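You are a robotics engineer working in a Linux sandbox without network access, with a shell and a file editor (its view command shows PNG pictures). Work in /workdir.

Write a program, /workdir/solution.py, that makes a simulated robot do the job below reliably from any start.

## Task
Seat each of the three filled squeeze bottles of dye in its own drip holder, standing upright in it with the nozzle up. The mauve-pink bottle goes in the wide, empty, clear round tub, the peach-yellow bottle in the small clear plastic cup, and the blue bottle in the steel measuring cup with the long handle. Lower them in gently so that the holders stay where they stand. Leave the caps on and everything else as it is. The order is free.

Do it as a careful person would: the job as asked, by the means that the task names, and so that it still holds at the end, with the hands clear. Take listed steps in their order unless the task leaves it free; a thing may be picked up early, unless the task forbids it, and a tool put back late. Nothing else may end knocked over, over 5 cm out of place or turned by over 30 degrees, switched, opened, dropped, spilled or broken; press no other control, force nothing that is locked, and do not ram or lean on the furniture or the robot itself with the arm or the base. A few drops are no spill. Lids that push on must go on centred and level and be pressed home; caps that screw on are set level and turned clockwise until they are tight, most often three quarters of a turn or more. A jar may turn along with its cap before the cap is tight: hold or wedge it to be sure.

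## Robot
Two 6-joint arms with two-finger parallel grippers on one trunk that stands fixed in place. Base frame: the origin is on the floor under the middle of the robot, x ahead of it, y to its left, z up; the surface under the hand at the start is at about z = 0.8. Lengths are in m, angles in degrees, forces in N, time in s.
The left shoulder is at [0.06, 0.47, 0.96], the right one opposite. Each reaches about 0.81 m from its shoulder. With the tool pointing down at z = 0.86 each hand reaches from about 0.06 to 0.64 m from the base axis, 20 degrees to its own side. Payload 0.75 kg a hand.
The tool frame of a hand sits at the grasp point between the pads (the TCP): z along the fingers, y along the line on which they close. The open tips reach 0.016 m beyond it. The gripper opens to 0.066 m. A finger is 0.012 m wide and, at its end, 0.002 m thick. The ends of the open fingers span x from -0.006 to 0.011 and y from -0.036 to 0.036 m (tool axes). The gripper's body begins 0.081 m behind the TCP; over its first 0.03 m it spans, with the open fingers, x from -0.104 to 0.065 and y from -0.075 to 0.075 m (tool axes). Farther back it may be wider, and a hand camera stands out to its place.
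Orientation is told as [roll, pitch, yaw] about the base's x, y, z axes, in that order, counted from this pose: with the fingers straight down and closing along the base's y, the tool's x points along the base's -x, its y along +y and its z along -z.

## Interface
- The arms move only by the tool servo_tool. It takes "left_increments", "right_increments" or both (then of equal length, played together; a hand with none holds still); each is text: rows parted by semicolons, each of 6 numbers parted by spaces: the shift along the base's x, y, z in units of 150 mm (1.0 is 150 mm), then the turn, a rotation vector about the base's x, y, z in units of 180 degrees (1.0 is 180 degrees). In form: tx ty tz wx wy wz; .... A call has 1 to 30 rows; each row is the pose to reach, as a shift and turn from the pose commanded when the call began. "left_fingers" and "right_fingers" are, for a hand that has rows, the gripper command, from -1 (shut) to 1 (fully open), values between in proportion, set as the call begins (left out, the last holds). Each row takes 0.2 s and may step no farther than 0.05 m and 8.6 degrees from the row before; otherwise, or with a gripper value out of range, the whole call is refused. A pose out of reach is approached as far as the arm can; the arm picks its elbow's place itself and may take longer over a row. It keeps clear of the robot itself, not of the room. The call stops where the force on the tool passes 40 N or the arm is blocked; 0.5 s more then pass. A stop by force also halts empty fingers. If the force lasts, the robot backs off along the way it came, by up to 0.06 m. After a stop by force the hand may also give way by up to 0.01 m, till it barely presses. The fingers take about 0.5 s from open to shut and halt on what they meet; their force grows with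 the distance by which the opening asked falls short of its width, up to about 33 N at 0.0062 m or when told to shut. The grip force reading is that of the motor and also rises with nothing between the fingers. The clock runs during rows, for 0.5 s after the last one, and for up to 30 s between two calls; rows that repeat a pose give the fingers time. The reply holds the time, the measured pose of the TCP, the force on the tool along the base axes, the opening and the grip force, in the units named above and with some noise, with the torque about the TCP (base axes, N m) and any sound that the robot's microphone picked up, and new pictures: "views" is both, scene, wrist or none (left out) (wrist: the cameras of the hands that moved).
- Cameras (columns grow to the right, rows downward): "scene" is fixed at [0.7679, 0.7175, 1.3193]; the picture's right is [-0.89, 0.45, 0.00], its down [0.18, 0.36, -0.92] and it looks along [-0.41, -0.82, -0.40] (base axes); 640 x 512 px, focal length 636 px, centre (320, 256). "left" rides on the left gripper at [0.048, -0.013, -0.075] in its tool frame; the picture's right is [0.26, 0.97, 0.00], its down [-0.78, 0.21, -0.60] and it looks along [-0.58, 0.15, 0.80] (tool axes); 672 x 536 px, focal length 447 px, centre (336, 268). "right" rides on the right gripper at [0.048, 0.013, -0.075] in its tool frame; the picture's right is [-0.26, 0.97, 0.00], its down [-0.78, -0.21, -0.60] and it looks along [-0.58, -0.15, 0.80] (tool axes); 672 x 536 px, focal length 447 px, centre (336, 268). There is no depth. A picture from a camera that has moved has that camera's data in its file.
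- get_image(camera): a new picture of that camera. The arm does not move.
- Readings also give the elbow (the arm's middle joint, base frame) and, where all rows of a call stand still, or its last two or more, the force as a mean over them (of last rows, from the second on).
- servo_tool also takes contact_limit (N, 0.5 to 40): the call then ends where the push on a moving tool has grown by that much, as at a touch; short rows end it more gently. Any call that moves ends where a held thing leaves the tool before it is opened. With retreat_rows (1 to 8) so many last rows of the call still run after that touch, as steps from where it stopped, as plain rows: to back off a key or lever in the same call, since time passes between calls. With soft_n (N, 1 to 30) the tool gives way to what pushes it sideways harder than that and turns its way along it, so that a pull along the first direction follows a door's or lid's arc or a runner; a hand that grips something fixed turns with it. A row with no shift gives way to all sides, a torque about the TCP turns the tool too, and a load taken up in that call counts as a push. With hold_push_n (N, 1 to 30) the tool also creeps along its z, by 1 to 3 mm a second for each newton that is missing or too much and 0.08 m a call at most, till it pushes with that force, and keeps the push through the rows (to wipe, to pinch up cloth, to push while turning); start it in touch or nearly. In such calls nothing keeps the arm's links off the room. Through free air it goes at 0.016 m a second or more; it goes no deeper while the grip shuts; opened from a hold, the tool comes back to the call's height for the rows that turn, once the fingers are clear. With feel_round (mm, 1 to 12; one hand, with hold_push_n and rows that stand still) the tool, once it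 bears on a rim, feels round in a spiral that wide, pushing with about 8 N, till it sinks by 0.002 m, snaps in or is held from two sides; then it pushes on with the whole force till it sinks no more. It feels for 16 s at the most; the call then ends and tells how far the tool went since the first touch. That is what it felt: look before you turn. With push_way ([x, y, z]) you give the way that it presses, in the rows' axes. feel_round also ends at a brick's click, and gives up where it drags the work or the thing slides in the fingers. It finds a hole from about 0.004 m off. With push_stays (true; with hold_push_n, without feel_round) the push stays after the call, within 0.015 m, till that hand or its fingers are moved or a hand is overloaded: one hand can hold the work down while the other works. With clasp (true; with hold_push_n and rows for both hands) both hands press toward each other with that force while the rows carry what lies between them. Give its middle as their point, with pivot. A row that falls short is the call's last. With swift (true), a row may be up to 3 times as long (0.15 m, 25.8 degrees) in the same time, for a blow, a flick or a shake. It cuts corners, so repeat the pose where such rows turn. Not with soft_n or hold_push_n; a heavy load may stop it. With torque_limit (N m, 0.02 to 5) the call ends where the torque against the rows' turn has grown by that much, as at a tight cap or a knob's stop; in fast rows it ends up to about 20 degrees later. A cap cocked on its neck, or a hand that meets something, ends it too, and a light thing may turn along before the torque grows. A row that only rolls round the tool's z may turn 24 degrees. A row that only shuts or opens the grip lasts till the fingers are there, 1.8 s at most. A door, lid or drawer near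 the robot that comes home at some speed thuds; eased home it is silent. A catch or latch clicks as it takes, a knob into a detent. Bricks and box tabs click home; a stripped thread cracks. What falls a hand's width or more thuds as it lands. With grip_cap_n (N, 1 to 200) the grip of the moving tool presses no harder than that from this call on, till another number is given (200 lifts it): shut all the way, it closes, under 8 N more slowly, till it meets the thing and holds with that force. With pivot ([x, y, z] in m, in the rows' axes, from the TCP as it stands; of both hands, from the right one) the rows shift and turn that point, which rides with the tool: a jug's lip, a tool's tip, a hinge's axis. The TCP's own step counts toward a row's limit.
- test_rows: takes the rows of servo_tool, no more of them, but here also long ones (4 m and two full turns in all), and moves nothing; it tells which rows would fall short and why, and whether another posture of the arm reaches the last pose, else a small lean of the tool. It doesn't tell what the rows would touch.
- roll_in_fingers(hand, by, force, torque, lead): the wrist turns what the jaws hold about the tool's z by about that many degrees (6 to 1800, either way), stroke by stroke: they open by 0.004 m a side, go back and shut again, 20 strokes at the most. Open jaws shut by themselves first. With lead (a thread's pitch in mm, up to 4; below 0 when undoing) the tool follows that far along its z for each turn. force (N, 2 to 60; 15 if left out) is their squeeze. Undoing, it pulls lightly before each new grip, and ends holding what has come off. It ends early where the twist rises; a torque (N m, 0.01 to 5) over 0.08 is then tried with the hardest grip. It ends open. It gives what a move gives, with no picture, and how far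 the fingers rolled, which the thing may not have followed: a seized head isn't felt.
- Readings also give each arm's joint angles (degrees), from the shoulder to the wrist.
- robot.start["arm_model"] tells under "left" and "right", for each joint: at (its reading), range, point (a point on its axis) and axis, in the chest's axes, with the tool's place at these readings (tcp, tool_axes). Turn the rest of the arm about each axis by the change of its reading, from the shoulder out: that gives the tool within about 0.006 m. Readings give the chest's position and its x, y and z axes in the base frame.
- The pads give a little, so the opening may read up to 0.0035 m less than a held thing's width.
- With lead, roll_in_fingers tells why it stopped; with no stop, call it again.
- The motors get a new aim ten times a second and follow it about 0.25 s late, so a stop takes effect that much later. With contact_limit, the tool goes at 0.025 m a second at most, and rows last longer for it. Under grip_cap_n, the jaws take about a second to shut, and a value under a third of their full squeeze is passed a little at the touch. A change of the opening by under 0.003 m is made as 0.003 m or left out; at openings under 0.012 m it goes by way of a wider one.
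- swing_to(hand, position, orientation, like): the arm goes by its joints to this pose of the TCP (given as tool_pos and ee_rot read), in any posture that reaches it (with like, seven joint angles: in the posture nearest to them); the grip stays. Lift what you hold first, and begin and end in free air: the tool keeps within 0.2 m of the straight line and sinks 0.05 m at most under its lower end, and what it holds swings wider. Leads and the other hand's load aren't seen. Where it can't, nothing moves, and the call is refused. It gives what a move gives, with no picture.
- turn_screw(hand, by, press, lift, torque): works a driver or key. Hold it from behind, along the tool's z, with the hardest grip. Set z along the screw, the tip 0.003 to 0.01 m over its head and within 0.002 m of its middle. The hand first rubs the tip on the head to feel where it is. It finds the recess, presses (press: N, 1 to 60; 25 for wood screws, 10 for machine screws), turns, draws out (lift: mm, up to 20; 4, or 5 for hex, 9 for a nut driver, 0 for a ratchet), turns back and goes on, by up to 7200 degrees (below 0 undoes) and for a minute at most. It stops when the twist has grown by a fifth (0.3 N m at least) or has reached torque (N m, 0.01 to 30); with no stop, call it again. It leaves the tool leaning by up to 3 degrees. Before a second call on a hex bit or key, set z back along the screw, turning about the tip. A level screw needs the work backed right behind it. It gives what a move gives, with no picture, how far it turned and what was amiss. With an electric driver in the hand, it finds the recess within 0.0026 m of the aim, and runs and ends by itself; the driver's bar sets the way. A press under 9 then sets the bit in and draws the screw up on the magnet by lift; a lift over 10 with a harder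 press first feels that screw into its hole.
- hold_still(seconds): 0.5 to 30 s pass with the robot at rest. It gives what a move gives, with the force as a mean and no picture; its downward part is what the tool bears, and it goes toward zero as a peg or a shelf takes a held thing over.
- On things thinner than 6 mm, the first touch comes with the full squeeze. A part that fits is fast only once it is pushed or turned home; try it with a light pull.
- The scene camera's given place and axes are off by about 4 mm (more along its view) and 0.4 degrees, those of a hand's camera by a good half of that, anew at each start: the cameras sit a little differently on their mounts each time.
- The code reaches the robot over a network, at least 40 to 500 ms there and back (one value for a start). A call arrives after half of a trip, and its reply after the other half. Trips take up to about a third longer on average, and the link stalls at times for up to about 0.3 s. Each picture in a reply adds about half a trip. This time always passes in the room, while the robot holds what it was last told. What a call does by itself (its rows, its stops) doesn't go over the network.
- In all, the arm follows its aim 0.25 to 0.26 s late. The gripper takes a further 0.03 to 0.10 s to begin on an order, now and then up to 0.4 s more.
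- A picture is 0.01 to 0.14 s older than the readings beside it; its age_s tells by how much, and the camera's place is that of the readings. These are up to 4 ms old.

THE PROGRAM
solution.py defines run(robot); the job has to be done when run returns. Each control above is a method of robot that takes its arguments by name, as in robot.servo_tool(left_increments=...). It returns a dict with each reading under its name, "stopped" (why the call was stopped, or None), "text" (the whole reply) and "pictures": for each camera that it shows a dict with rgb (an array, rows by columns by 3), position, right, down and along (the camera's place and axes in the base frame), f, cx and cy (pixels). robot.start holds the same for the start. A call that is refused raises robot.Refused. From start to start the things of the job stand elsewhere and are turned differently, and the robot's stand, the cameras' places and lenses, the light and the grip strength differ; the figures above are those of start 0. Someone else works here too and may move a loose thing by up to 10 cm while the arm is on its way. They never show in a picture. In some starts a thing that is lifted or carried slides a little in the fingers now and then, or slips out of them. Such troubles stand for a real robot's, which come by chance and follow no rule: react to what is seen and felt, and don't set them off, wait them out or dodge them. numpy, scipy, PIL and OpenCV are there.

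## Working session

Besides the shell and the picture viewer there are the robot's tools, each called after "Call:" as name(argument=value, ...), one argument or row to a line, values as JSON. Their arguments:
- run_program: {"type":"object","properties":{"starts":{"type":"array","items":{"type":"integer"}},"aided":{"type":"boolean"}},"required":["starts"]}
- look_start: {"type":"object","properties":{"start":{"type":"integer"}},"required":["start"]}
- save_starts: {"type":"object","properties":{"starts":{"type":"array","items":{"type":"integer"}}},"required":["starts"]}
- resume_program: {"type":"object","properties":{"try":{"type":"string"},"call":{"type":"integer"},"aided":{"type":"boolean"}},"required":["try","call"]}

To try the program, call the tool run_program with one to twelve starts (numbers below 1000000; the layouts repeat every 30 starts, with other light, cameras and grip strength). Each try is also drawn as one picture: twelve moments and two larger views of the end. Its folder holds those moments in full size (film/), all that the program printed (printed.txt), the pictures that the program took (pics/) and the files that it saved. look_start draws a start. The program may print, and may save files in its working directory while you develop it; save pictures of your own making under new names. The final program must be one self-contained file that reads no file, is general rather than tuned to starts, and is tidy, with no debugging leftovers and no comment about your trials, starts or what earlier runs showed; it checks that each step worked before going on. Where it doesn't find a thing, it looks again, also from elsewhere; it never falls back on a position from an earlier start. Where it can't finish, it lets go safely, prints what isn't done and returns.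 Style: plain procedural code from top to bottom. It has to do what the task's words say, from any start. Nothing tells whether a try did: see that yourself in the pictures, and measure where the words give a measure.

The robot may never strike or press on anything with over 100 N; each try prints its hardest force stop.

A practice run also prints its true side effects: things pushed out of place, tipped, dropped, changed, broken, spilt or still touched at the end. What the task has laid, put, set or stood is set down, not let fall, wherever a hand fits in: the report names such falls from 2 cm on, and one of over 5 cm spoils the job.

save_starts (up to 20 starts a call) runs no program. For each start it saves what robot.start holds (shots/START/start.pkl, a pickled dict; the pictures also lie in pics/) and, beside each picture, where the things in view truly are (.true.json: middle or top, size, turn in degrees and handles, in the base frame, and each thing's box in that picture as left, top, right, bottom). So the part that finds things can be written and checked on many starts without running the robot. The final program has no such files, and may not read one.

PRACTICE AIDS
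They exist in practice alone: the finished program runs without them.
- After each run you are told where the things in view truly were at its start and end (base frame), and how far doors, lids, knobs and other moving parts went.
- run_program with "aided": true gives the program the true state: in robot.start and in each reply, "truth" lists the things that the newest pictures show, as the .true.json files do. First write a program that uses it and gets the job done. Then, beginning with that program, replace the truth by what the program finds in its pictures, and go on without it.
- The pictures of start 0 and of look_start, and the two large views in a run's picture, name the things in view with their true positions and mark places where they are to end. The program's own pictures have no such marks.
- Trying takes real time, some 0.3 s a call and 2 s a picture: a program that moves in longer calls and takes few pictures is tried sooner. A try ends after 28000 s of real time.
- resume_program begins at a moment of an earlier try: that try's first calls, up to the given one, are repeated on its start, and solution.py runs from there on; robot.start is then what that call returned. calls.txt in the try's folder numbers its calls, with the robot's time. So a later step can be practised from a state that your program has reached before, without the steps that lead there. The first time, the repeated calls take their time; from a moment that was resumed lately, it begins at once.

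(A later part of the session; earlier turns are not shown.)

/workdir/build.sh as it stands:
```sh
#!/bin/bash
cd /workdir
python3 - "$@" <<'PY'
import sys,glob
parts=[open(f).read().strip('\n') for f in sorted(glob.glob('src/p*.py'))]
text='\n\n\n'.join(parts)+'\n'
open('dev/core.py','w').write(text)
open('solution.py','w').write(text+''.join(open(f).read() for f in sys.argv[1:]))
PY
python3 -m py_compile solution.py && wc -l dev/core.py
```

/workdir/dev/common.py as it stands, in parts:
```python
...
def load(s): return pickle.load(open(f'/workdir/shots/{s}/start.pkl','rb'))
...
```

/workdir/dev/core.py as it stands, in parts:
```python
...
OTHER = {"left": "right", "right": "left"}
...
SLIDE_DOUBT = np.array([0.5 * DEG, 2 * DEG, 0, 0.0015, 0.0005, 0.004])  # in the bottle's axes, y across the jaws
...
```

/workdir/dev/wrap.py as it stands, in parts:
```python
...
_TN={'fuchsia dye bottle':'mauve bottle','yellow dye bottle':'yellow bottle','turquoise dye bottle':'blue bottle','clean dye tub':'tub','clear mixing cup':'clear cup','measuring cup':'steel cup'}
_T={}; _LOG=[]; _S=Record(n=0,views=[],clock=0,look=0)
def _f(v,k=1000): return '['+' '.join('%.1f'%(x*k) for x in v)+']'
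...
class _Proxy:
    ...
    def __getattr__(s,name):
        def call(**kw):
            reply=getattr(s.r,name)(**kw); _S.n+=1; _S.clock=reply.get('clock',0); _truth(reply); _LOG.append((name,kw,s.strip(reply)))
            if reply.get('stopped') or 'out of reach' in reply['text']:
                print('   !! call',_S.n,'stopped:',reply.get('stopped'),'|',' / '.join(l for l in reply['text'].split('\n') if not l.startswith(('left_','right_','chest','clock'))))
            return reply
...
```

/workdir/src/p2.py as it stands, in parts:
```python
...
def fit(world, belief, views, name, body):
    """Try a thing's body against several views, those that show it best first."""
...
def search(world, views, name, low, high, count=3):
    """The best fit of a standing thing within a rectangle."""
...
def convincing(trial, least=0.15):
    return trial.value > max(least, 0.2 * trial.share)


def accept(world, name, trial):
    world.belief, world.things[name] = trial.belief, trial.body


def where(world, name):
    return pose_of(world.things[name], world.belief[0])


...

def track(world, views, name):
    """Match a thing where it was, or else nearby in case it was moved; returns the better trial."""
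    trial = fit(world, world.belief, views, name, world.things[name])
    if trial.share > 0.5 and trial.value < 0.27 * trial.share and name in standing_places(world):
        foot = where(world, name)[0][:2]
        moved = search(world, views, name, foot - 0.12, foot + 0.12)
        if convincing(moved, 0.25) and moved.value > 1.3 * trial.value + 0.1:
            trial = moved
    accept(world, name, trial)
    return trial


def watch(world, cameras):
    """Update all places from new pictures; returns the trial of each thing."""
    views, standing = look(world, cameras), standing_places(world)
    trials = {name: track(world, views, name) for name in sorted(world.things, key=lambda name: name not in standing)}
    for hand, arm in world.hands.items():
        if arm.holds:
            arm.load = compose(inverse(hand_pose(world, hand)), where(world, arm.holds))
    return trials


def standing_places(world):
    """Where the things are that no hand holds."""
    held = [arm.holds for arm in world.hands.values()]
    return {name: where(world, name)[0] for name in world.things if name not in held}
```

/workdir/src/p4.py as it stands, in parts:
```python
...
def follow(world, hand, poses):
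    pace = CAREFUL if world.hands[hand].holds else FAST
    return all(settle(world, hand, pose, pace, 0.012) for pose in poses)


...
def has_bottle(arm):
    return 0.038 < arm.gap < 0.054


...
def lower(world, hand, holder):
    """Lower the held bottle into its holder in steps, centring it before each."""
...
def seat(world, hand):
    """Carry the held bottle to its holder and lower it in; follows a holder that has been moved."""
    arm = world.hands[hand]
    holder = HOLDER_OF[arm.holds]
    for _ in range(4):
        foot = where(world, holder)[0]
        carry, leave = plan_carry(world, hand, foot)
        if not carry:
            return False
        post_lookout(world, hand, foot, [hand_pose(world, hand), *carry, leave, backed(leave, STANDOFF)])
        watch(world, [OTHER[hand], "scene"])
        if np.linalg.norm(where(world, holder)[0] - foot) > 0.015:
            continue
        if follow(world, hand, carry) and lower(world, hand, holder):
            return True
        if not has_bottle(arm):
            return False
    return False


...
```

Call:
run_program(
  starts=[0,1],
  aided=true,
)

```text
start 0: the program ran to its end; ended at 359 s after 240 calls; force stops 0; side effects: none; picture: runs/006_start0/film.png
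truly, at the start (base frame, m): yellow dye bottle middle [0.327, -0.079, 0.885], turned -119.0 degrees; clear mixing cup middle [0.56, -0.264, 0.84], turned -92.0 degrees; fuchsia dye bottle middle [0.367, 0.14, 0.885], turned -95.0 degrees; clean dye tub middle [0.571, 0.232, 0.846], turned 16.0 degrees; turquoise dye bottle middle [0.276, 0.17, 0.885], turned 30.0 degrees; measuring cup middle [0.643, -0.063, 0.826], turned -69.0 degrees; red nozzle tip middle [0.276, 0.17, 1.003], turned 30.0 degrees; red nozzle tip middle [0.327, -0.079, 1.003], turned -119.0 degrees; red nozzle tip middle [0.367, 0.14, 1.003], turned -95.0 degrees; nozzle cap middle [0.276, 0.17, 0.982], turned 30.0 degrees; nozzle cap middle [0.367, 0.14, 0.982], turned -95.0 degrees; nozzle cap middle [0.327, -0.079, 0.982], turned -119.0 degrees; round dye tub middle [0.396, -0.401, 0.846], turned -80.0 degrees; pink cloth bundle middle [0.396, -0.402, 0.834]
truly, at the end (base frame, m): yellow dye bottle middle [0.562, -0.267, 0.889], turned -123.0 degrees; clear mixing cup middle [0.562, -0.266, 0.84], turned -93.0 degrees; fuchsia dye bottle middle [0.575, 0.234, 0.889], turned -21.0 degrees; clean dye tub middle [0.571, 0.232, 0.846], turned 16.0 degrees; turquoise dye bottle middle [0.628, -0.019, 0.889], turned -25.0 degrees; measuring cup middle [0.644, -0.063, 0.826], turned -69.0 degrees; red nozzle tip middle [0.562, -0.267, 1.007], turned -123.0 degrees; round dye tub middle [0.396, -0.401, 0.846], turned -80.0 degrees; pink cloth bundle middle [0.396, -0.402, 0.834]; nozzle cap middle [0.562, -0.267, 0.986], turned -123.0 degrees; red nozzle tip middle [0.575, 0.234, 1.006], turned -21.0 degrees; nozzle cap middle [0.575, 0.234, 0.985], turned -21.0 degrees; square dye tub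 middle [0.581, -0.404, 0.838], turned -86.0 degrees; red cloth bundle middle [0.581, -0.404, 0.827]
3,-2,0) blue  0.86/1.6(-1,2,0)
 look 27 call 182 t0 rs: tub 0.41/0.6(-1,-1,0) clear 0.37/0.9(-5,1,0) steel 0.46/1.0(-2,-1,0) yello 0.47/1.0(-4,1,0) mauve 0.42/0.9(-3,-2,0) blue  0.85/1.6(-1,2,0)
 take -> True call 185 gaps [0.066, 0.0462]
 post_lookout -> True call 186 gaps [0.066, 0.0462]
 look 28 call 189 t0 ls: tub 0.41/0.6(-1,-1,0) clear 0.38/0.9(-5,1,0) steel 0.78/2.0(-2,-1,0) yello 0.58/1.3(-4,1,0) mauve 0.66/1.3(-3,-2,0) blue  0.45/0.9(1,4,1)
    held: rel [-351.6 196.8 1.5] tilt [-0.4 0.5] slide [-0.3 0.5] [0.7 0.0 1.8] gap 0.0462 TRUE rel [-354.9 193.8 0.0] tilt 1
 look 29 call 197 t0 ls: tub 0.40/0.6(-1,-1,0) clear 0.20/0.4(-5,1,0) steel 0.85/2.0(-2,0,0) yello 0.17/0.6(-4,1,0) mauve 0.65/1.3(-2,-2,0) blue  1.08/1.9(-3,-1,0)
    held: rel [1.1 -2.4 128.4] tilt [-1.5 0.3] slide [-0.8 -0.4] [-0.4 0.2 -0.4] gap 0.0462 TRUE rel [0.1 -1.2 128.0] tilt 1
 look 30 call 206 t0 ls: tub 0.40/0.6(-1,-1,0) clear 0.00/0.0(-5,1,0) steel 0.78/1.7(-2,0,0) yello 0.00/0.0(-4,1,0) mauve 0.65/1.3(-2,-2,0) blue  0.95/1.9(-2,-3,0)
    held: rel [0.5 -1.6 66.7] tilt [-0.0 0.4] slide [-0.9 -0.2] [-1.4 0.1 -1.5] gap 0.0462 TRUE rel [1.1 1.8 67.0] tilt 0
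 look 31 call 215 t0 ls: tub 0.40/0.6(-1,-1,0) clear 0.00/0.0(-5,1,0) steel 0.75/1.7(-2,0,0) yello 0.00/0.0(-4,1,0) mauve 0.66/1.3(-2,-2,0) blue  0.82/1.9(-3,-4,3)
    held: rel [-1.4 -1.0 36.9] tilt [0.4 0.7] slide [-1.2 0.5] [-1.8 0.2 -5.0] gap 0.0459 TRUE rel [0.1 3.8 34.0] tilt 2
 look 32 call 222 t0 ls: tub 0.40/0.6(-1,-1,0) clear 0.00/0.0(-5,1,0) steel 0.71/1.7(-2,0,0) yello 0.00/0.0(-4,1,0) mauve 0.66/1.3(-2,-2,0) blue  0.77/1.9(-3,-4,1)
    held: rel [0.5 1.4 17.3] tilt [0.3 -0.7] slide [-0.8 -0.0] [-1.6 0.3 -6.7] gap 0.0459 TRUE rel [2.1 3.8 16.0] tilt 2
 look 33 call 228 t0 ls: tub 0.40/0.6(-1,-1,0) clear 0.00/0.0(-5,1,0) steel 0.69/1.7(-3,0,0) yello 0.00/0.0(-4,1,0) mauve 0.66/1.3(-2,-2,0) blue  0.78/1.9(-3,-2,-1)
    held: rel [0.6 3.8 3.1] tilt [-0.4 -1.3] slide [0.2 -0.7] [-1.5 0.4 -8.6] gap 0.0459 TRUE rel [0.1 3.8 4.0] tilt 1
 lower -> True call 228 gaps [0.066, 0.0459]
 seat -> True call 228 gaps [0.066, 0.0459]
 let_go -> None call 231 gaps [0.066, 0.066]
 look 34 call 235 t0 rls: tub 0.40/0.6(-1,0,0) clear 0.45/0.8(-5,1,0) steel 0.75/1.7(-3,0,0) yello 0.09/0.4(-4,1,0) mauve 0.67/1.3(-2,-2,0) blue  1.16/2.6(-2,-1,-1)
 look 35 call 240 t0 s: tub 0.40/0.6(-1,0,0) clear 0.26/0.5(-5,1,0) steel 0.43/0.9(-3,0,0) yello 0.36/0.8(-4,1,0) mauve 0.42/0.9(-2,-2,0) blue  0.43/1.0(-2,-1,-1)
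END calls 240 clock 0 cpu 26

start 1: the program ran to its end; ended at 376 s after 230 calls; force stops 0; side effects: none; picture: runs/006_start1/film.png
truly, at the start (base frame, m): yellow dye bottle middle [0.391, -0.317, 0.885], turned 169.0 degrees; clear mixing cup middle [0.528, -0.219, 0.84], turned 68.0 degrees; fuchsia dye bottle middle [0.488, 0.142, 0.885], turned 101.0 degrees; clean dye tub middle [0.542, 0.305, 0.846], turned 27.0 degrees; turquoise dye bottle middle [0.411, 0.068, 0.885], turned 100.0 degrees; measuring cup middle [0.413, -0.06, 0.826], turned -168.0 degrees; red nozzle tip middle [0.411, 0.068, 1.003], turned 100.0 degrees; nozzle cap middle [0.411, 0.068, 0.982], turned 100.0 degrees; red nozzle tip middle [0.488, 0.142, 1.003], turned 101.0 degrees; nozzle cap middle [0.488, 0.142, 0.982], turned 101.0 degrees; red nozzle tip middle [0.391, -0.317, 1.003], turned 169.0 degrees; nozzle cap middle [0.391, -0.317, 0.982], turned 169.0 degrees
truly, at the end (base frame, m): yellow dye bottle middle [0.53, -0.219, 0.889], turned 152.0 degrees; clear mixing cup middle [0.529, -0.219, 0.84], turned 67.0 degrees; fuchsia dye bottle middle [0.543, 0.304, 0.889], turned 120.0 degrees; clean dye tub middle [0.542, 0.305, 0.846], turned 27.0 degrees; turquoise dye bottle middle [0.452, -0.045, 0.889], turned 79.0 degrees; measuring cup middle [0.413, -0.06, 0.826], turned -167.0 degrees; red nozzle tip middle [0.543, 0.304, 1.006], turned 120.0 degrees; nozzle cap middle [0.543, 0.304, 0.985], turned 120.0 degrees; red nozzle tip middle [0.53, -0.219, 1.007], turned 152.0 degrees; round dye tub middle [0.396, -0.451, 0.846], turned -80.0 degrees; pink cloth bundle middle [0.396, -0.452, 0.834]; nozzle cap middle [0.53, -0.219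, 0.986], turned 152.0 degrees; red nozzle tip middle [0.452, -0.045, 1.007], turned 79.0 degrees; square dye tub middle [0.581, -0.454, 0.838], turned -86.0 degrees
UE rel [-53.0 -164.0 0.0] tilt 0
 look 25 call 177 t0 rs: tub 0.53/1.5(3,-1,-1) clear 0.46/0.8(1,1,0) steel 0.19/0.5(2,1,0) yello 0.46/1.0(1,2,-4) blue  0.33/0.9(2,0,-1) mauve 0.86/1.8(2,-1,-1)
    held: rel [3.0 -2.8 125.7] tilt [-1.5 1.5] slide [-0.1 -1.4] [0.6 0.1 -7.0] gap 0.0461 TRUE rel [1.0 -1.0 126.0] tilt 2
 look 26 call 183 t0 rs: tub 0.55/1.4(3,-1,-1) clear 0.46/0.8(1,1,0) steel 0.23/0.6(2,1,0) yello 0.47/1.0(1,2,-4) blue  0.33/1.0(2,0,-1) mauve 0.83/1.7(3,-1,-1)
    held: rel [-1.0 0.7 107.9] tilt [0.1 -0.3] slide [0.1 -1.4] [0.6 0.1 -6.9] gap 0.0461 TRUE rel [-1.0 0.0 108.0] tilt 0
 look 27 call 189 t0 rs: tub 0.55/1.4(3,-1,-1) clear 0.46/0.8(1,1,0) steel 0.30/0.8(2,1,0) yello 0.47/1.0(1,2,-4) blue  0.34/1.0(2,0,-1) mauve 0.88/1.7(3,-1,-1)
    held: rel [-1.1 -0.3 79.1] tilt [0.1 0.0] slide [0.1 -1.4] [0.3 0.2 -7.5] gap 0.0461 TRUE rel [-1.0 -1.0 79.0] tilt 0
 look 28 call 197 t0 rs: tub 0.56/1.3(3,-1,-1) clear 0.46/0.8(1,1,0) steel 0.23/0.8(2,1,0) yello 0.47/1.0(1,2,-4) blue  0.34/1.0(2,0,-1) mauve 0.82/1.7(2,-3,2)
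    held: rel [-2.6 -6.1 20.4] tilt [0.6 1.6] slide [-0.9 -2.4] [0.9 -0.0 -6.2] gap 0.0461 TRUE rel [-1.0 -2.0 18.0] tilt 0
 look 29 call 206 t0 rs: tub 0.54/1.3(3,-1,-1) clear 0.46/0.8(1,1,0) steel 0.24/0.8(2,1,0) yello 0.47/1.0(1,2,-4) blue  0.33/1.0(2,0,-1) mauve 0.78/1.7(2,-1,-2)
    held: rel [-0.3 3.8 16.1] tilt [0.1 -1.1] slide [-0.3 -1.8] [0.4 0.4 -8.5] gap 0.0461 TRUE rel [0.0 2.0 17.0] tilt 2
 look 30 call 212 t0 rs: tub 0.54/1.3(3,-1,-1) clear 0.46/0.8(1,1,0) steel 0.25/0.8(2,1,0) yello 0.46/1.0(1,2,-4) blue  0.32/1.0(2,0,-1) mauve 0.81/1.7(3,-1,-2)
    held: rel [0.3 0.7 19.5] tilt [-0.1 -0.5] slide [0.1 -1.5] [0.2 0.6 -9.1] gap 0.0461 TRUE rel [0.0 -1.0 21.0] tilt 1
 look 31 call 218 t0 rs: tub 0.54/1.3(3,-1,-1) clear 0.46/0.8(1,1,0) steel 0.25/0.8(2,1,0) yello 0.48/1.0(1,2,-4) blue  0.32/1.0(2,0,-1) mauve 0.81/1.7(3,0,-1)
    held: rel [1.1 -0.4 3.6] tilt [-0.4 0.4] slide [-0.1 -1.5] [0.3 0.5 -8.8] gap 0.0461 TRUE rel [0.0 -1.0 4.0] tilt 1
 lower -> True call 218 gaps [0.0461, 0.0658]
 seat -> True call 218 gaps [0.0461, 0.0658]
 let_go -> None call 221 gaps [0.0659, 0.0658]
 look 32 call 225 t0 lrs: tub 0.53/1.4(3,-1,-1) clear 0.46/0.8(2,1,0) steel 0.46/1.4(2,1,0) yello 0.48/1.0(1,3,-4) mauve 1.15/2.6(2,-2,0) blue  0.32/1.0(2,1,-1)
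 look 33 call 230 t0 s: tub 0.32/0.7(3,-1,-1) clear 0.45/0.8(2,1,0) steel 0.26/0.8(2,1,0) yello 0.50/1.0(1,3,-4) mauve 0.41/1.0(2,-2,0) blue  0.33/1.0(2,1,-1)
END calls 230 clock 0 cpu 37
```

View /workdir/runs/006_start0/film.png

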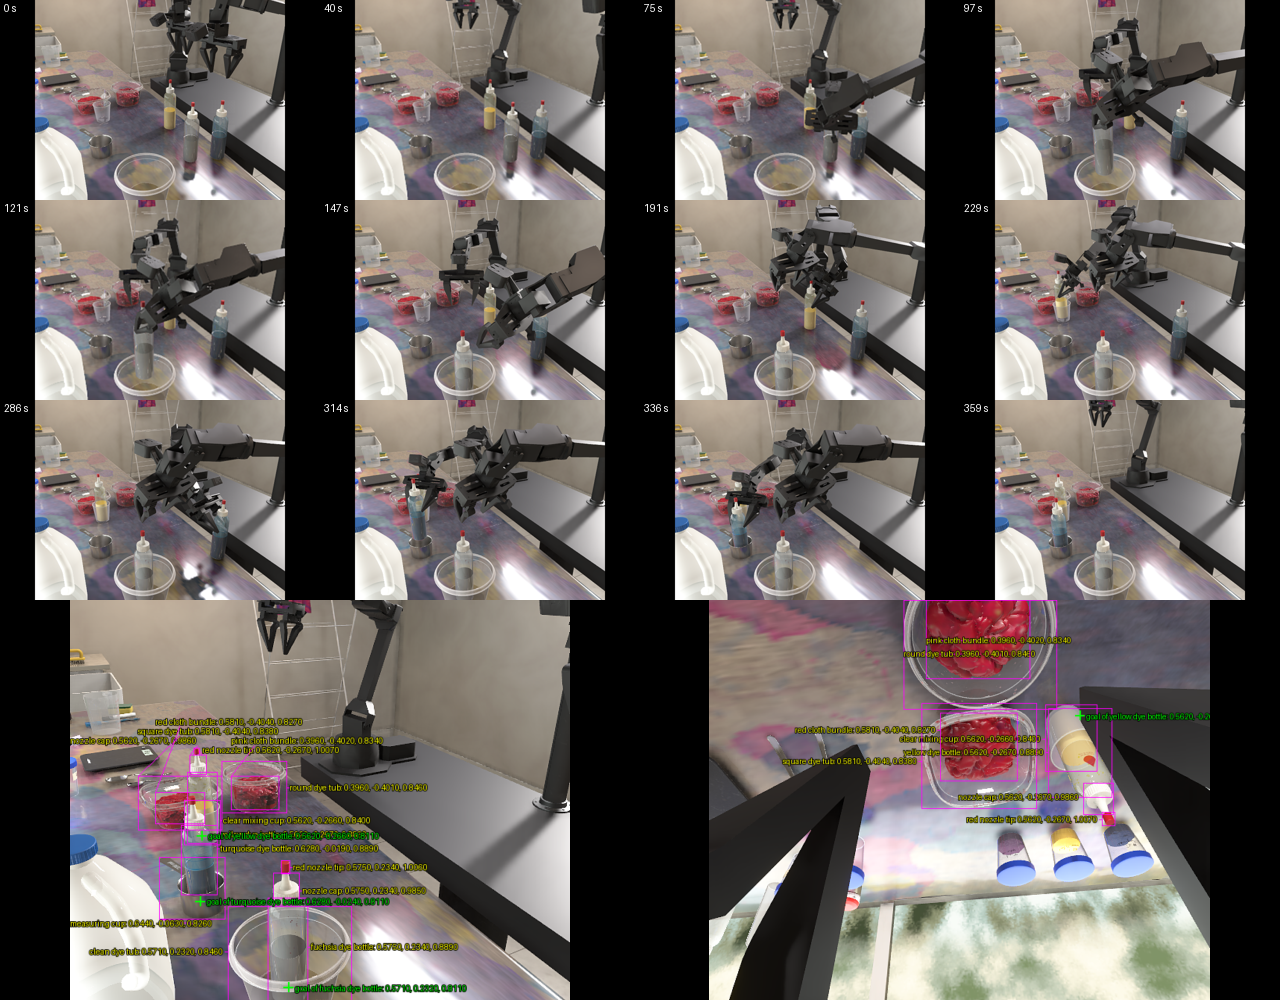

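```bash
cd /workdir && grep -v '^ look' runs/006_start0/printed.txt | cut -c1-170; df -h /workdir | tail -1; du -sh runs/006_start0
```

```text
survey call 22 {'tub': ('[568.6 231.1]', '[-2.4 -0.9 -0.3]'), 'clear cup': ('[555.1 -263.7]', '[-5.1 0.3 0.2]'), 'steel cup': ('[624.8 -23.9]', '[-3.3 -0.3 -0.0]'), 'yell
PLAN ('mauve bottle', 'left', 'pitch 45', 'cost 1.28')
 take -> True call 35 gaps [0.0465, 0.066]
 post_lookout -> True call 36 gaps [0.0465, 0.066]
    held: rel [-204.3 -91.5 -0.5] tilt [0.1 0.3] slide [0.1 -0.4] [0.1 0.1 -0.6] gap 0.0465 TRUE rel [-204.0 -93.0 0.0] tilt 0
    held: rel [1.6 1.5 120.0] tilt [0.1 0.0] slide [-0.2 -0.2] [-0.0 0.1 -4.9] gap 0.0462 TRUE rel [1.0 -1.0 91.0] tilt 1
 lower -> False call 46 gaps [0.0462, 0.066]
 post_lookout -> True call 46 gaps [0.0462, 0.066]
    held: rel [2.5 2.5 118.4] tilt [0.1 -0.2] slide [-0.1 0.0] [-0.0 0.2 -6.4] gap 0.0462 TRUE rel [2.0 -1.0 91.0] tilt 1
    held: rel [0.3 -0.3 113.9] tilt [-0.1 -0.0] slide [-0.5 -0.2] [-0.3 0.2 -14.9] gap 0.0462 TRUE rel [-1.0 -3.0 96.0] tilt 0
 lower -> False call 55 gaps [0.0462, 0.066]
 post_lookout -> True call 55 gaps [0.0462, 0.066]
    held: rel [-0.3 0.2 100.2] tilt [0.3 -0.1] slide [-0.8 0.0] [-0.3 0.1 -28.7] gap 0.0462 TRUE rel [-1.0 -4.0 96.0] tilt 0
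    held: rel [-2.2 -3.4 109.4] tilt [0.7 0.2] slide [-1.2 0.1] [1.1 -0.5 -31.8] gap 0.0462 TRUE rel [-1.0 -4.0 109.0] tilt 0
    held: rel [0.6 -0.2 108.6] tilt [-0.4 0.1] slide [-1.2 -0.0] [1.2 -0.8 -32.7] gap 0.0462 TRUE rel [0.0 0.0 109.0] tilt 1
    held: rel [0.8 -0.6 80.1] tilt [-0.1 0.5] slide [-1.4 -0.5] [1.2 -0.7 -32.8] gap 0.0462 TRUE rel [1.0 0.0 80.0] tilt 1
    held: rel [-0.4 -2.4 20.4] tilt [-0.1 0.3] slide [-1.5 -1.0] [2.1 -1.2 -31.6] gap 0.0462 TRUE rel [0.0 0.0 19.0] tilt 1
    held: rel [3.1 0.4 4.0] tilt [-0.2 0.1] slide [-1.3 -0.2] [1.7 -1.1 -33.1] gap 0.0462 TRUE rel [3.0 1.0 4.0] tilt 1
 lower -> True call 92 gaps [0.0462, 0.066]
 seat -> True call 92 gaps [0.0462, 0.066]
 let_go -> None call 95 gaps [0.066, 0.066]
PLAN ('yellow bottle', 'right', 'pitch 45', 'cost 0.77')
 take -> True call 117 gaps [0.066, 0.0477]
 post_lookout -> True call 118 gaps [0.066, 0.0477]
    held: rel [-232.1 188.1 -0.4] tilt [-0.7 0.2] slide [-0.1 -0.9] [-0.9 0.0 0.1] gap 0.0477 TRUE rel [-233.0 189.0 1.0] tilt 2
    held: rel [3.8 0.9 125.8] tilt [-1.6 0.6] slide [-0.5 -1.3] [-1.4 0.1 -0.7] gap 0.0468 TRUE rel [2.0 2.0 126.0] tilt 2
    held: rel [-0.2 -0.9 95.7] tilt [0.1 0.6] slide [-0.8 -1.4] [-1.4 0.2 -1.0] gap 0.0468 TRUE rel [0.0 0.0 96.0] tilt 1
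    held: rel [-1.4 -1.3 66.7] tilt [0.5 0.2] slide [-0.9 -1.3] [-1.5 0.2 -0.5] gap 0.0468 TRUE rel [0.0 -1.0 67.0] tilt 1
    held: rel [-1.5 3.8 19.1] tilt [0.4 -0.6] slide [-0.6 -1.1] [-2.0 0.5 0.2] gap 0.0468 TRUE rel [-1.0 2.0 18.0] tilt 0
    held: rel [0.4 1.6 19.1] tilt [-0.0 -0.4] slide [-0.1 -1.2] [-1.8 0.8 0.3] gap 0.0468 TRUE rel [1.0 2.0 18.0] tilt 1
    held: rel [0.7 -0.3 3.2] tilt [-0.1 -0.3] slide [-0.1 -0.7] [-2.4 0.6 -0.7] gap 0.0468 TRUE rel [-1.0 0.0 4.0] tilt 1
 lower -> True call 161 gaps [0.066, 0.0468]
 seat -> True call 161 gaps [0.066, 0.0468]
 let_go -> None call 164 gaps [0.066, 0.0654]
PLAN ('blue bottle', 'right', 'pitch 35', 'cost 0.89')
 take -> True call 185 gaps [0.066, 0.0462]
 post_lookout -> True call 186 gaps [0.066, 0.0462]
    held: rel [-351.6 196.8 1.5] tilt [-0.4 0.5] slide [-0.3 0.5] [0.7 0.0 1.8] gap 0.0462 TRUE rel [-354.9 193.8 0.0] tilt 1
    held: rel [1.1 -2.4 128.4] tilt [-1.5 0.3] slide [-0.8 -0.4] [-0.4 0.2 -0.4] gap 0.0462 TRUE rel [0.1 -1.2 128.0] tilt 1
    held: rel [0.5 -1.6 66.7] tilt [-0.0 0.4] slide [-0.9 -0.2] [-1.4 0.1 -1.5] gap 0.0462 TRUE rel [1.1 1.8 67.0] tilt 0
    held: rel [-1.4 -1.0 36.9] tilt [0.4 0.7] slide [-1.2 0.5] [-1.8 0.2 -5.0] gap 0.0459 TRUE rel [0.1 3.8 34.0] tilt 2
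    held: rel [0.5 1.4 17.3] tilt [0.3 -0.7] slide [-0.8 -0.0] [-1.6 0.3 -6.7] gap 0.0459 TRUE rel [2.1 3.8 16.0] tilt 2
    held: rel [0.6 3.8 3.1] tilt [-0.4 -1.3] slide [0.2 -0.7] [-1.5 0.4 -8.6] gap 0.0459 TRUE rel [0.1 3.8 4.0] tilt 1
 lower -> True call 228 gaps [0.066, 0.0459]
 seat -> True call 228 gaps [0.066, 0.0459]
 let_go -> None call 231 gaps [0.066, 0.066]
END calls 240 clock 0 cpu 26
/dev/vda        252G  2.5G   79G   4% /
49M	runs/006_start0
```

```bash
cd /workdir && cat > dev/calls.py <<'EOF'
import sys,pickle,numpy as np
LOG=pickle.load(open(f'/workdir/runs/{sys.argv[1]}/calls.pkl','rb')); h=sys.argv[2]
for i in range(int(sys.argv[3]),int(sys.argv[4])+1):
    n,kw,r=LOG[i]
    if n=='get_image':
        tr=[ (t['name'][:5],t['centre'],t['tilt']) for t in r.get('truth',[]) if len(sys.argv)>5 and sys.argv[5] in t['name'] and 'nozzle' not in t['name']]
        print(i,'image',kw['camera'],tr); continue
    inc=kw.get(h+'_increments'); d=''
    if inc:
        rows=inc.split(';'); v=np.array(rows[-1].split(),float); d='n%2d d%s w%s'%(len(rows),np.round(v[:3]*150,1),np.round(v[3:]*180,1))
    extra=' / '.join(l for l in r['text'].split('\n') if not l.startswith(('left_','right_','chest','clock')))
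    print(i,n[:5],'t%.1f'%r['clock'],d,{k:v for k,v in kw.items() if 'incr' not in k and k!='seconds'} or '','p',np.round(np.array(r[h+'_tool_pos'])*1000,1),'F',np.round(r[h+'_force']).astype(int),'gap',r[h+'_finger_gap'],r[h+'_finger_force'],extra)
EOF
python3 dev/calls.py 006_start0 left 24 47 fuchsia; python3 dev/calls.py 006_start0 left 84 95 fuchsia
```

```text
24 hold_ t62.0   p [405.5 200.1 987.4] F [-16   6  -2] gap 0.066 0.1 
25 image left [('fuchs', [0.367, 0.14, 0.885], 0)]
26 image scene [('fuchs', [0.367, 0.14, 0.885], 0)]
27 servo t63.9 n 2 d[ 5.5 -2.8 -0.7] w[-0.3 -1.4 -0.2]  p [409.8 196.8 986.2] F [-15   6  -1] gap 0.066 0.0 left joints allow a turn about the tool's z of: [50.0, -290.0]
28 servo t66.5 n10 d[-20.5 -27.4 -34.9] w[ 0.1 -0.7  0.2]  p [392.  168.3 951.9] F [ 4 -1  5] gap 0.066 0.0 left joints allow a turn about the tool's z of: [50.0, -290.0]
29 hold_ t67.7   p [391.8 168.2 951.5] F [ 3 -1  5] gap 0.066 0.0 
30 image left [('fuchs', [0.367, 0.14, 0.885], 0)]
31 image scene [('fuchs', [0.367, 0.14, 0.885], 0)]
32 servo t69.3 n 1 d[-1.9  1.4 -0.2] w[0.2 1.1 0.1]  p [390.  168.9 951.3] F [-7  2  2] gap 0.066 0.2 left joints allow a turn about the tool's z of: [50.0, -290.0]
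33 servo t72.0 n10 d[-21.7 -27.2 -35.3] w[0.  0.4 0.2]  p [368.8 143.3 918.6] F [3 0 5] gap 0.066 0.0 left joints allow a turn about the tool's z of: [50.0, -290.0]
34 servo t72.9 n 1 d[-0.5 -1.6 -2.6] w[-0.1 -0.3 -0.2]  p [367.6 141.9 916.1] F [3 0 5] gap 0.066 0.0 left joints allow a turn about the tool's z of: [50.0, -290.0]
35 servo t75.0 n 2 d[0. 0. 0.] w[0. 0. 0.] {'left_fingers': -1, 'grip_cap_n': 15} p [367.  141.  914.9] F [0 2 6] gap 0.0465 12.2 left joints allow a turn about the tool's z of: [50.0, -290.0]
36 servo t81.9   p [367.  140.7 914.9] F [-1  1  5] gap 0.0465 12.8 right joints allow a turn about the tool's z of: [190.0, -150.0]
37 hold_ t83.0   p [367.  140.7 914.9] F [0 3 5] gap 0.0465 12.6 
38 image right [('fuchs', [0.367, 0.139, 0.885], 0)]
39 image scene [('fuchs', [0.367, 0.139, 0.885], 0)]
40 servo t86.6 n11 d[  0.2  -0.2 125.1] w[-0.2  0.1  0.2]  p [ 369.1  139.7 1018.7] F [ -1  -1 -11] gap 0.0462 13.9 left joints allow a turn about the tool's z of: [70.0, -280.0]
41 servo t87.9 n 3 d[-1.9  0.8 21.3] w[-1.6 -2.3  0. ]  p [ 367.7  140.3 1039. ] F [  1  -1 -10] gap 0.0462 13.4 left joints allow a turn about the tool's z of: [70.0, -280.0]
42 servo t94.2 n28 d[203.4  91.8   1. ] w[-0.2 -0.4 61.8]  p [ 565.2  231.8 1054.2] F [-19   4  -7] gap 0.0462 14.0 left joints allow a turn about the tool's z of: [100.0, -240.0]
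43 servo t95.3 n 2 d[  5.9   0.3 -14.2] w[-1.8  1.6  0.5]  p [ 571.8  232.9 1040.8] F [-12   3  -3] gap 0.0462 13.5 left joints allow a turn about the tool's z of: [100.0, -240.0]
44 hold_ t96.4   p [ 572.3  232.8 1041.2] F [-10   2  -1] gap 0.0462 13.8 
45 image right [('fuchs', [0.572, 0.231, 0.976], 1)]
46 image scene [('fuchs', [0.572, 0.231, 0.976], 1)]
47 hold_ t98.6   p [ 572.6  232.9 1041. ] F [-9  2 -1] gap 0.0462 13.1 
84 hold_ t131.6   p [569.6 232.9 968.7] F [-14   6  -3] gap 0.0462 13.6 
85 image right [('fuchs', [0.571, 0.232, 0.904], 1)]
86 image scene [('fuchs', [0.571, 0.232, 0.904], 1)]
87 servo t134.0 n 5 d[  0.5   1.8 -12.4] w[ 0.3  0.1 -0. ]  p [571.2 231.9 962.5] F [1 0 6] gap 0.0462 13.6 left joints allow a turn about the tool's z of: [100.0, -250.0]
88 servo t135.9 n 6 d[ -1.1   2.9 -12.3] w[ 0.4  0.7 -0. ]  p [571.3 233.6 954.2] F [-8  0  4] gap 0.0462 13.2 left joints allow a turn about the tool's z of: [100.0, -250.0]
89 servo t137.2 n 3 d[-1.2  1.2 -7. ] w[ 0.3  0.5 -0. ]  p [571.9 234.8 953.6] F [ 5  0 12] gap 0.0462 13.5 left joints allow a turn about the tool's z of: [100.0, -250.0]
90 hold_ t138.4   p [572.  234.8 953.5] F [ 4 -1 11] gap 0.0462 13.7 
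91 image right [('fuchs', [0.574, 0.233, 0.889], 1)]
92 image scene [('fuchs', [0.574, 0.233, 0.889], 1)]
93 servo t140.4 n 2 d[0. 0. 0.] w[0. 0. 0.] {'left_fingers': 1, 'grip_cap_n': 15} p [571.1 235.7 947.4] F [-1 -1  4] gap 0.066 0.1 left joints allow a turn about the tool's z of: [100.0, -250.0]
94 servo t141.9 n 4 d[-11.6  17.5  21.4] w[-0.  0.  0.]  p [559.1 252.5 947.2] F [17 -6 -4] gap 0.066 0.0 left joints allow a turn about the tool's z of: [100.0, -250.0]
95 servo t144.9 n12 d[-26.5  41.4  71.6] w[-0.6 -2.   0.2]  p [ 535.5  294.2 1022. ] F [16 -4  0] gap 0.066 0.1 left joints allow a turn about the tool's z of: [100.0, -250.0]
```

```bash
cd /workdir && python3 - <<'EOF'
s=open('dev/wrap.py').read()
s=s.replace("_T={}; _LOG=[]","_DIAG=open('diag.txt','w'); _print=print\ndef _say(*a): _print(*a,file=_DIAG,flush=True)\n_T={}; _LOG=[]")
head,tail=s.split("def _f(",1)
tail=tail.replace("print(","_say(").replace("_S.clock=reply.get('clock',0)","_S.clock=reply.get('clock') or _S.clock")
tail=tail.replace("if reply.get('stopped') or 'out of reach' in reply['text']:","if reply.get('stopped') or 'out of reach' in reply['text'] or 'sound' in reply['text']:")
open('dev/wrap.py','w').write(head+"def _f("+tail)

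s=open('src/p2.py').read()
old=s[s.index("def track("):s.index("def watch(")]
s=s.replace(old,'''def track(world, views, name):
    """Match a thing where it was, or else nearby in case it was moved or has slid; returns the better trial."""
    body = world.things[name]
    trial = fit(world, world.belief, views, name, body)
    if trial.share > 0.5 and trial.value < 0.33 * trial.share:
        if name in standing_places(world):
            foot = where(world, name)[0][:2]
            moved = search(world, views, name, foot - 0.12, foot + 0.12)
        else:
            mean, cov = world.belief[0], world.belief[1].copy()
            cov[body.slots[-6:], body.slots[-6:]] += (5 * SLIDE_DOUBT) ** 2
            moved = fit(world, (mean, cov), views, name, body)
        if convincing(moved, 0.25) and moved.value > 1.3 * trial.value + 0.05:
            trial = moved
    accept(world, name, trial)
    return trial


''')
open('src/p2.py','w').write(s)
s=open('src/p4.py').read()
s=s.replace('''        if follow(world, hand, carry) and lower(world, hand, holder):
''','''        follow(world, hand, carry[:1])
        watch(world, [OTHER[hand], "scene"])
        if has_bottle(arm) and follow(world, hand, carry[1:]) and lower(world, hand, holder):
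''')
open('src/p4.py','w').write(s)
EOF
./build.sh dev/wrap.py
```

```text
1171 dev/core.py
```

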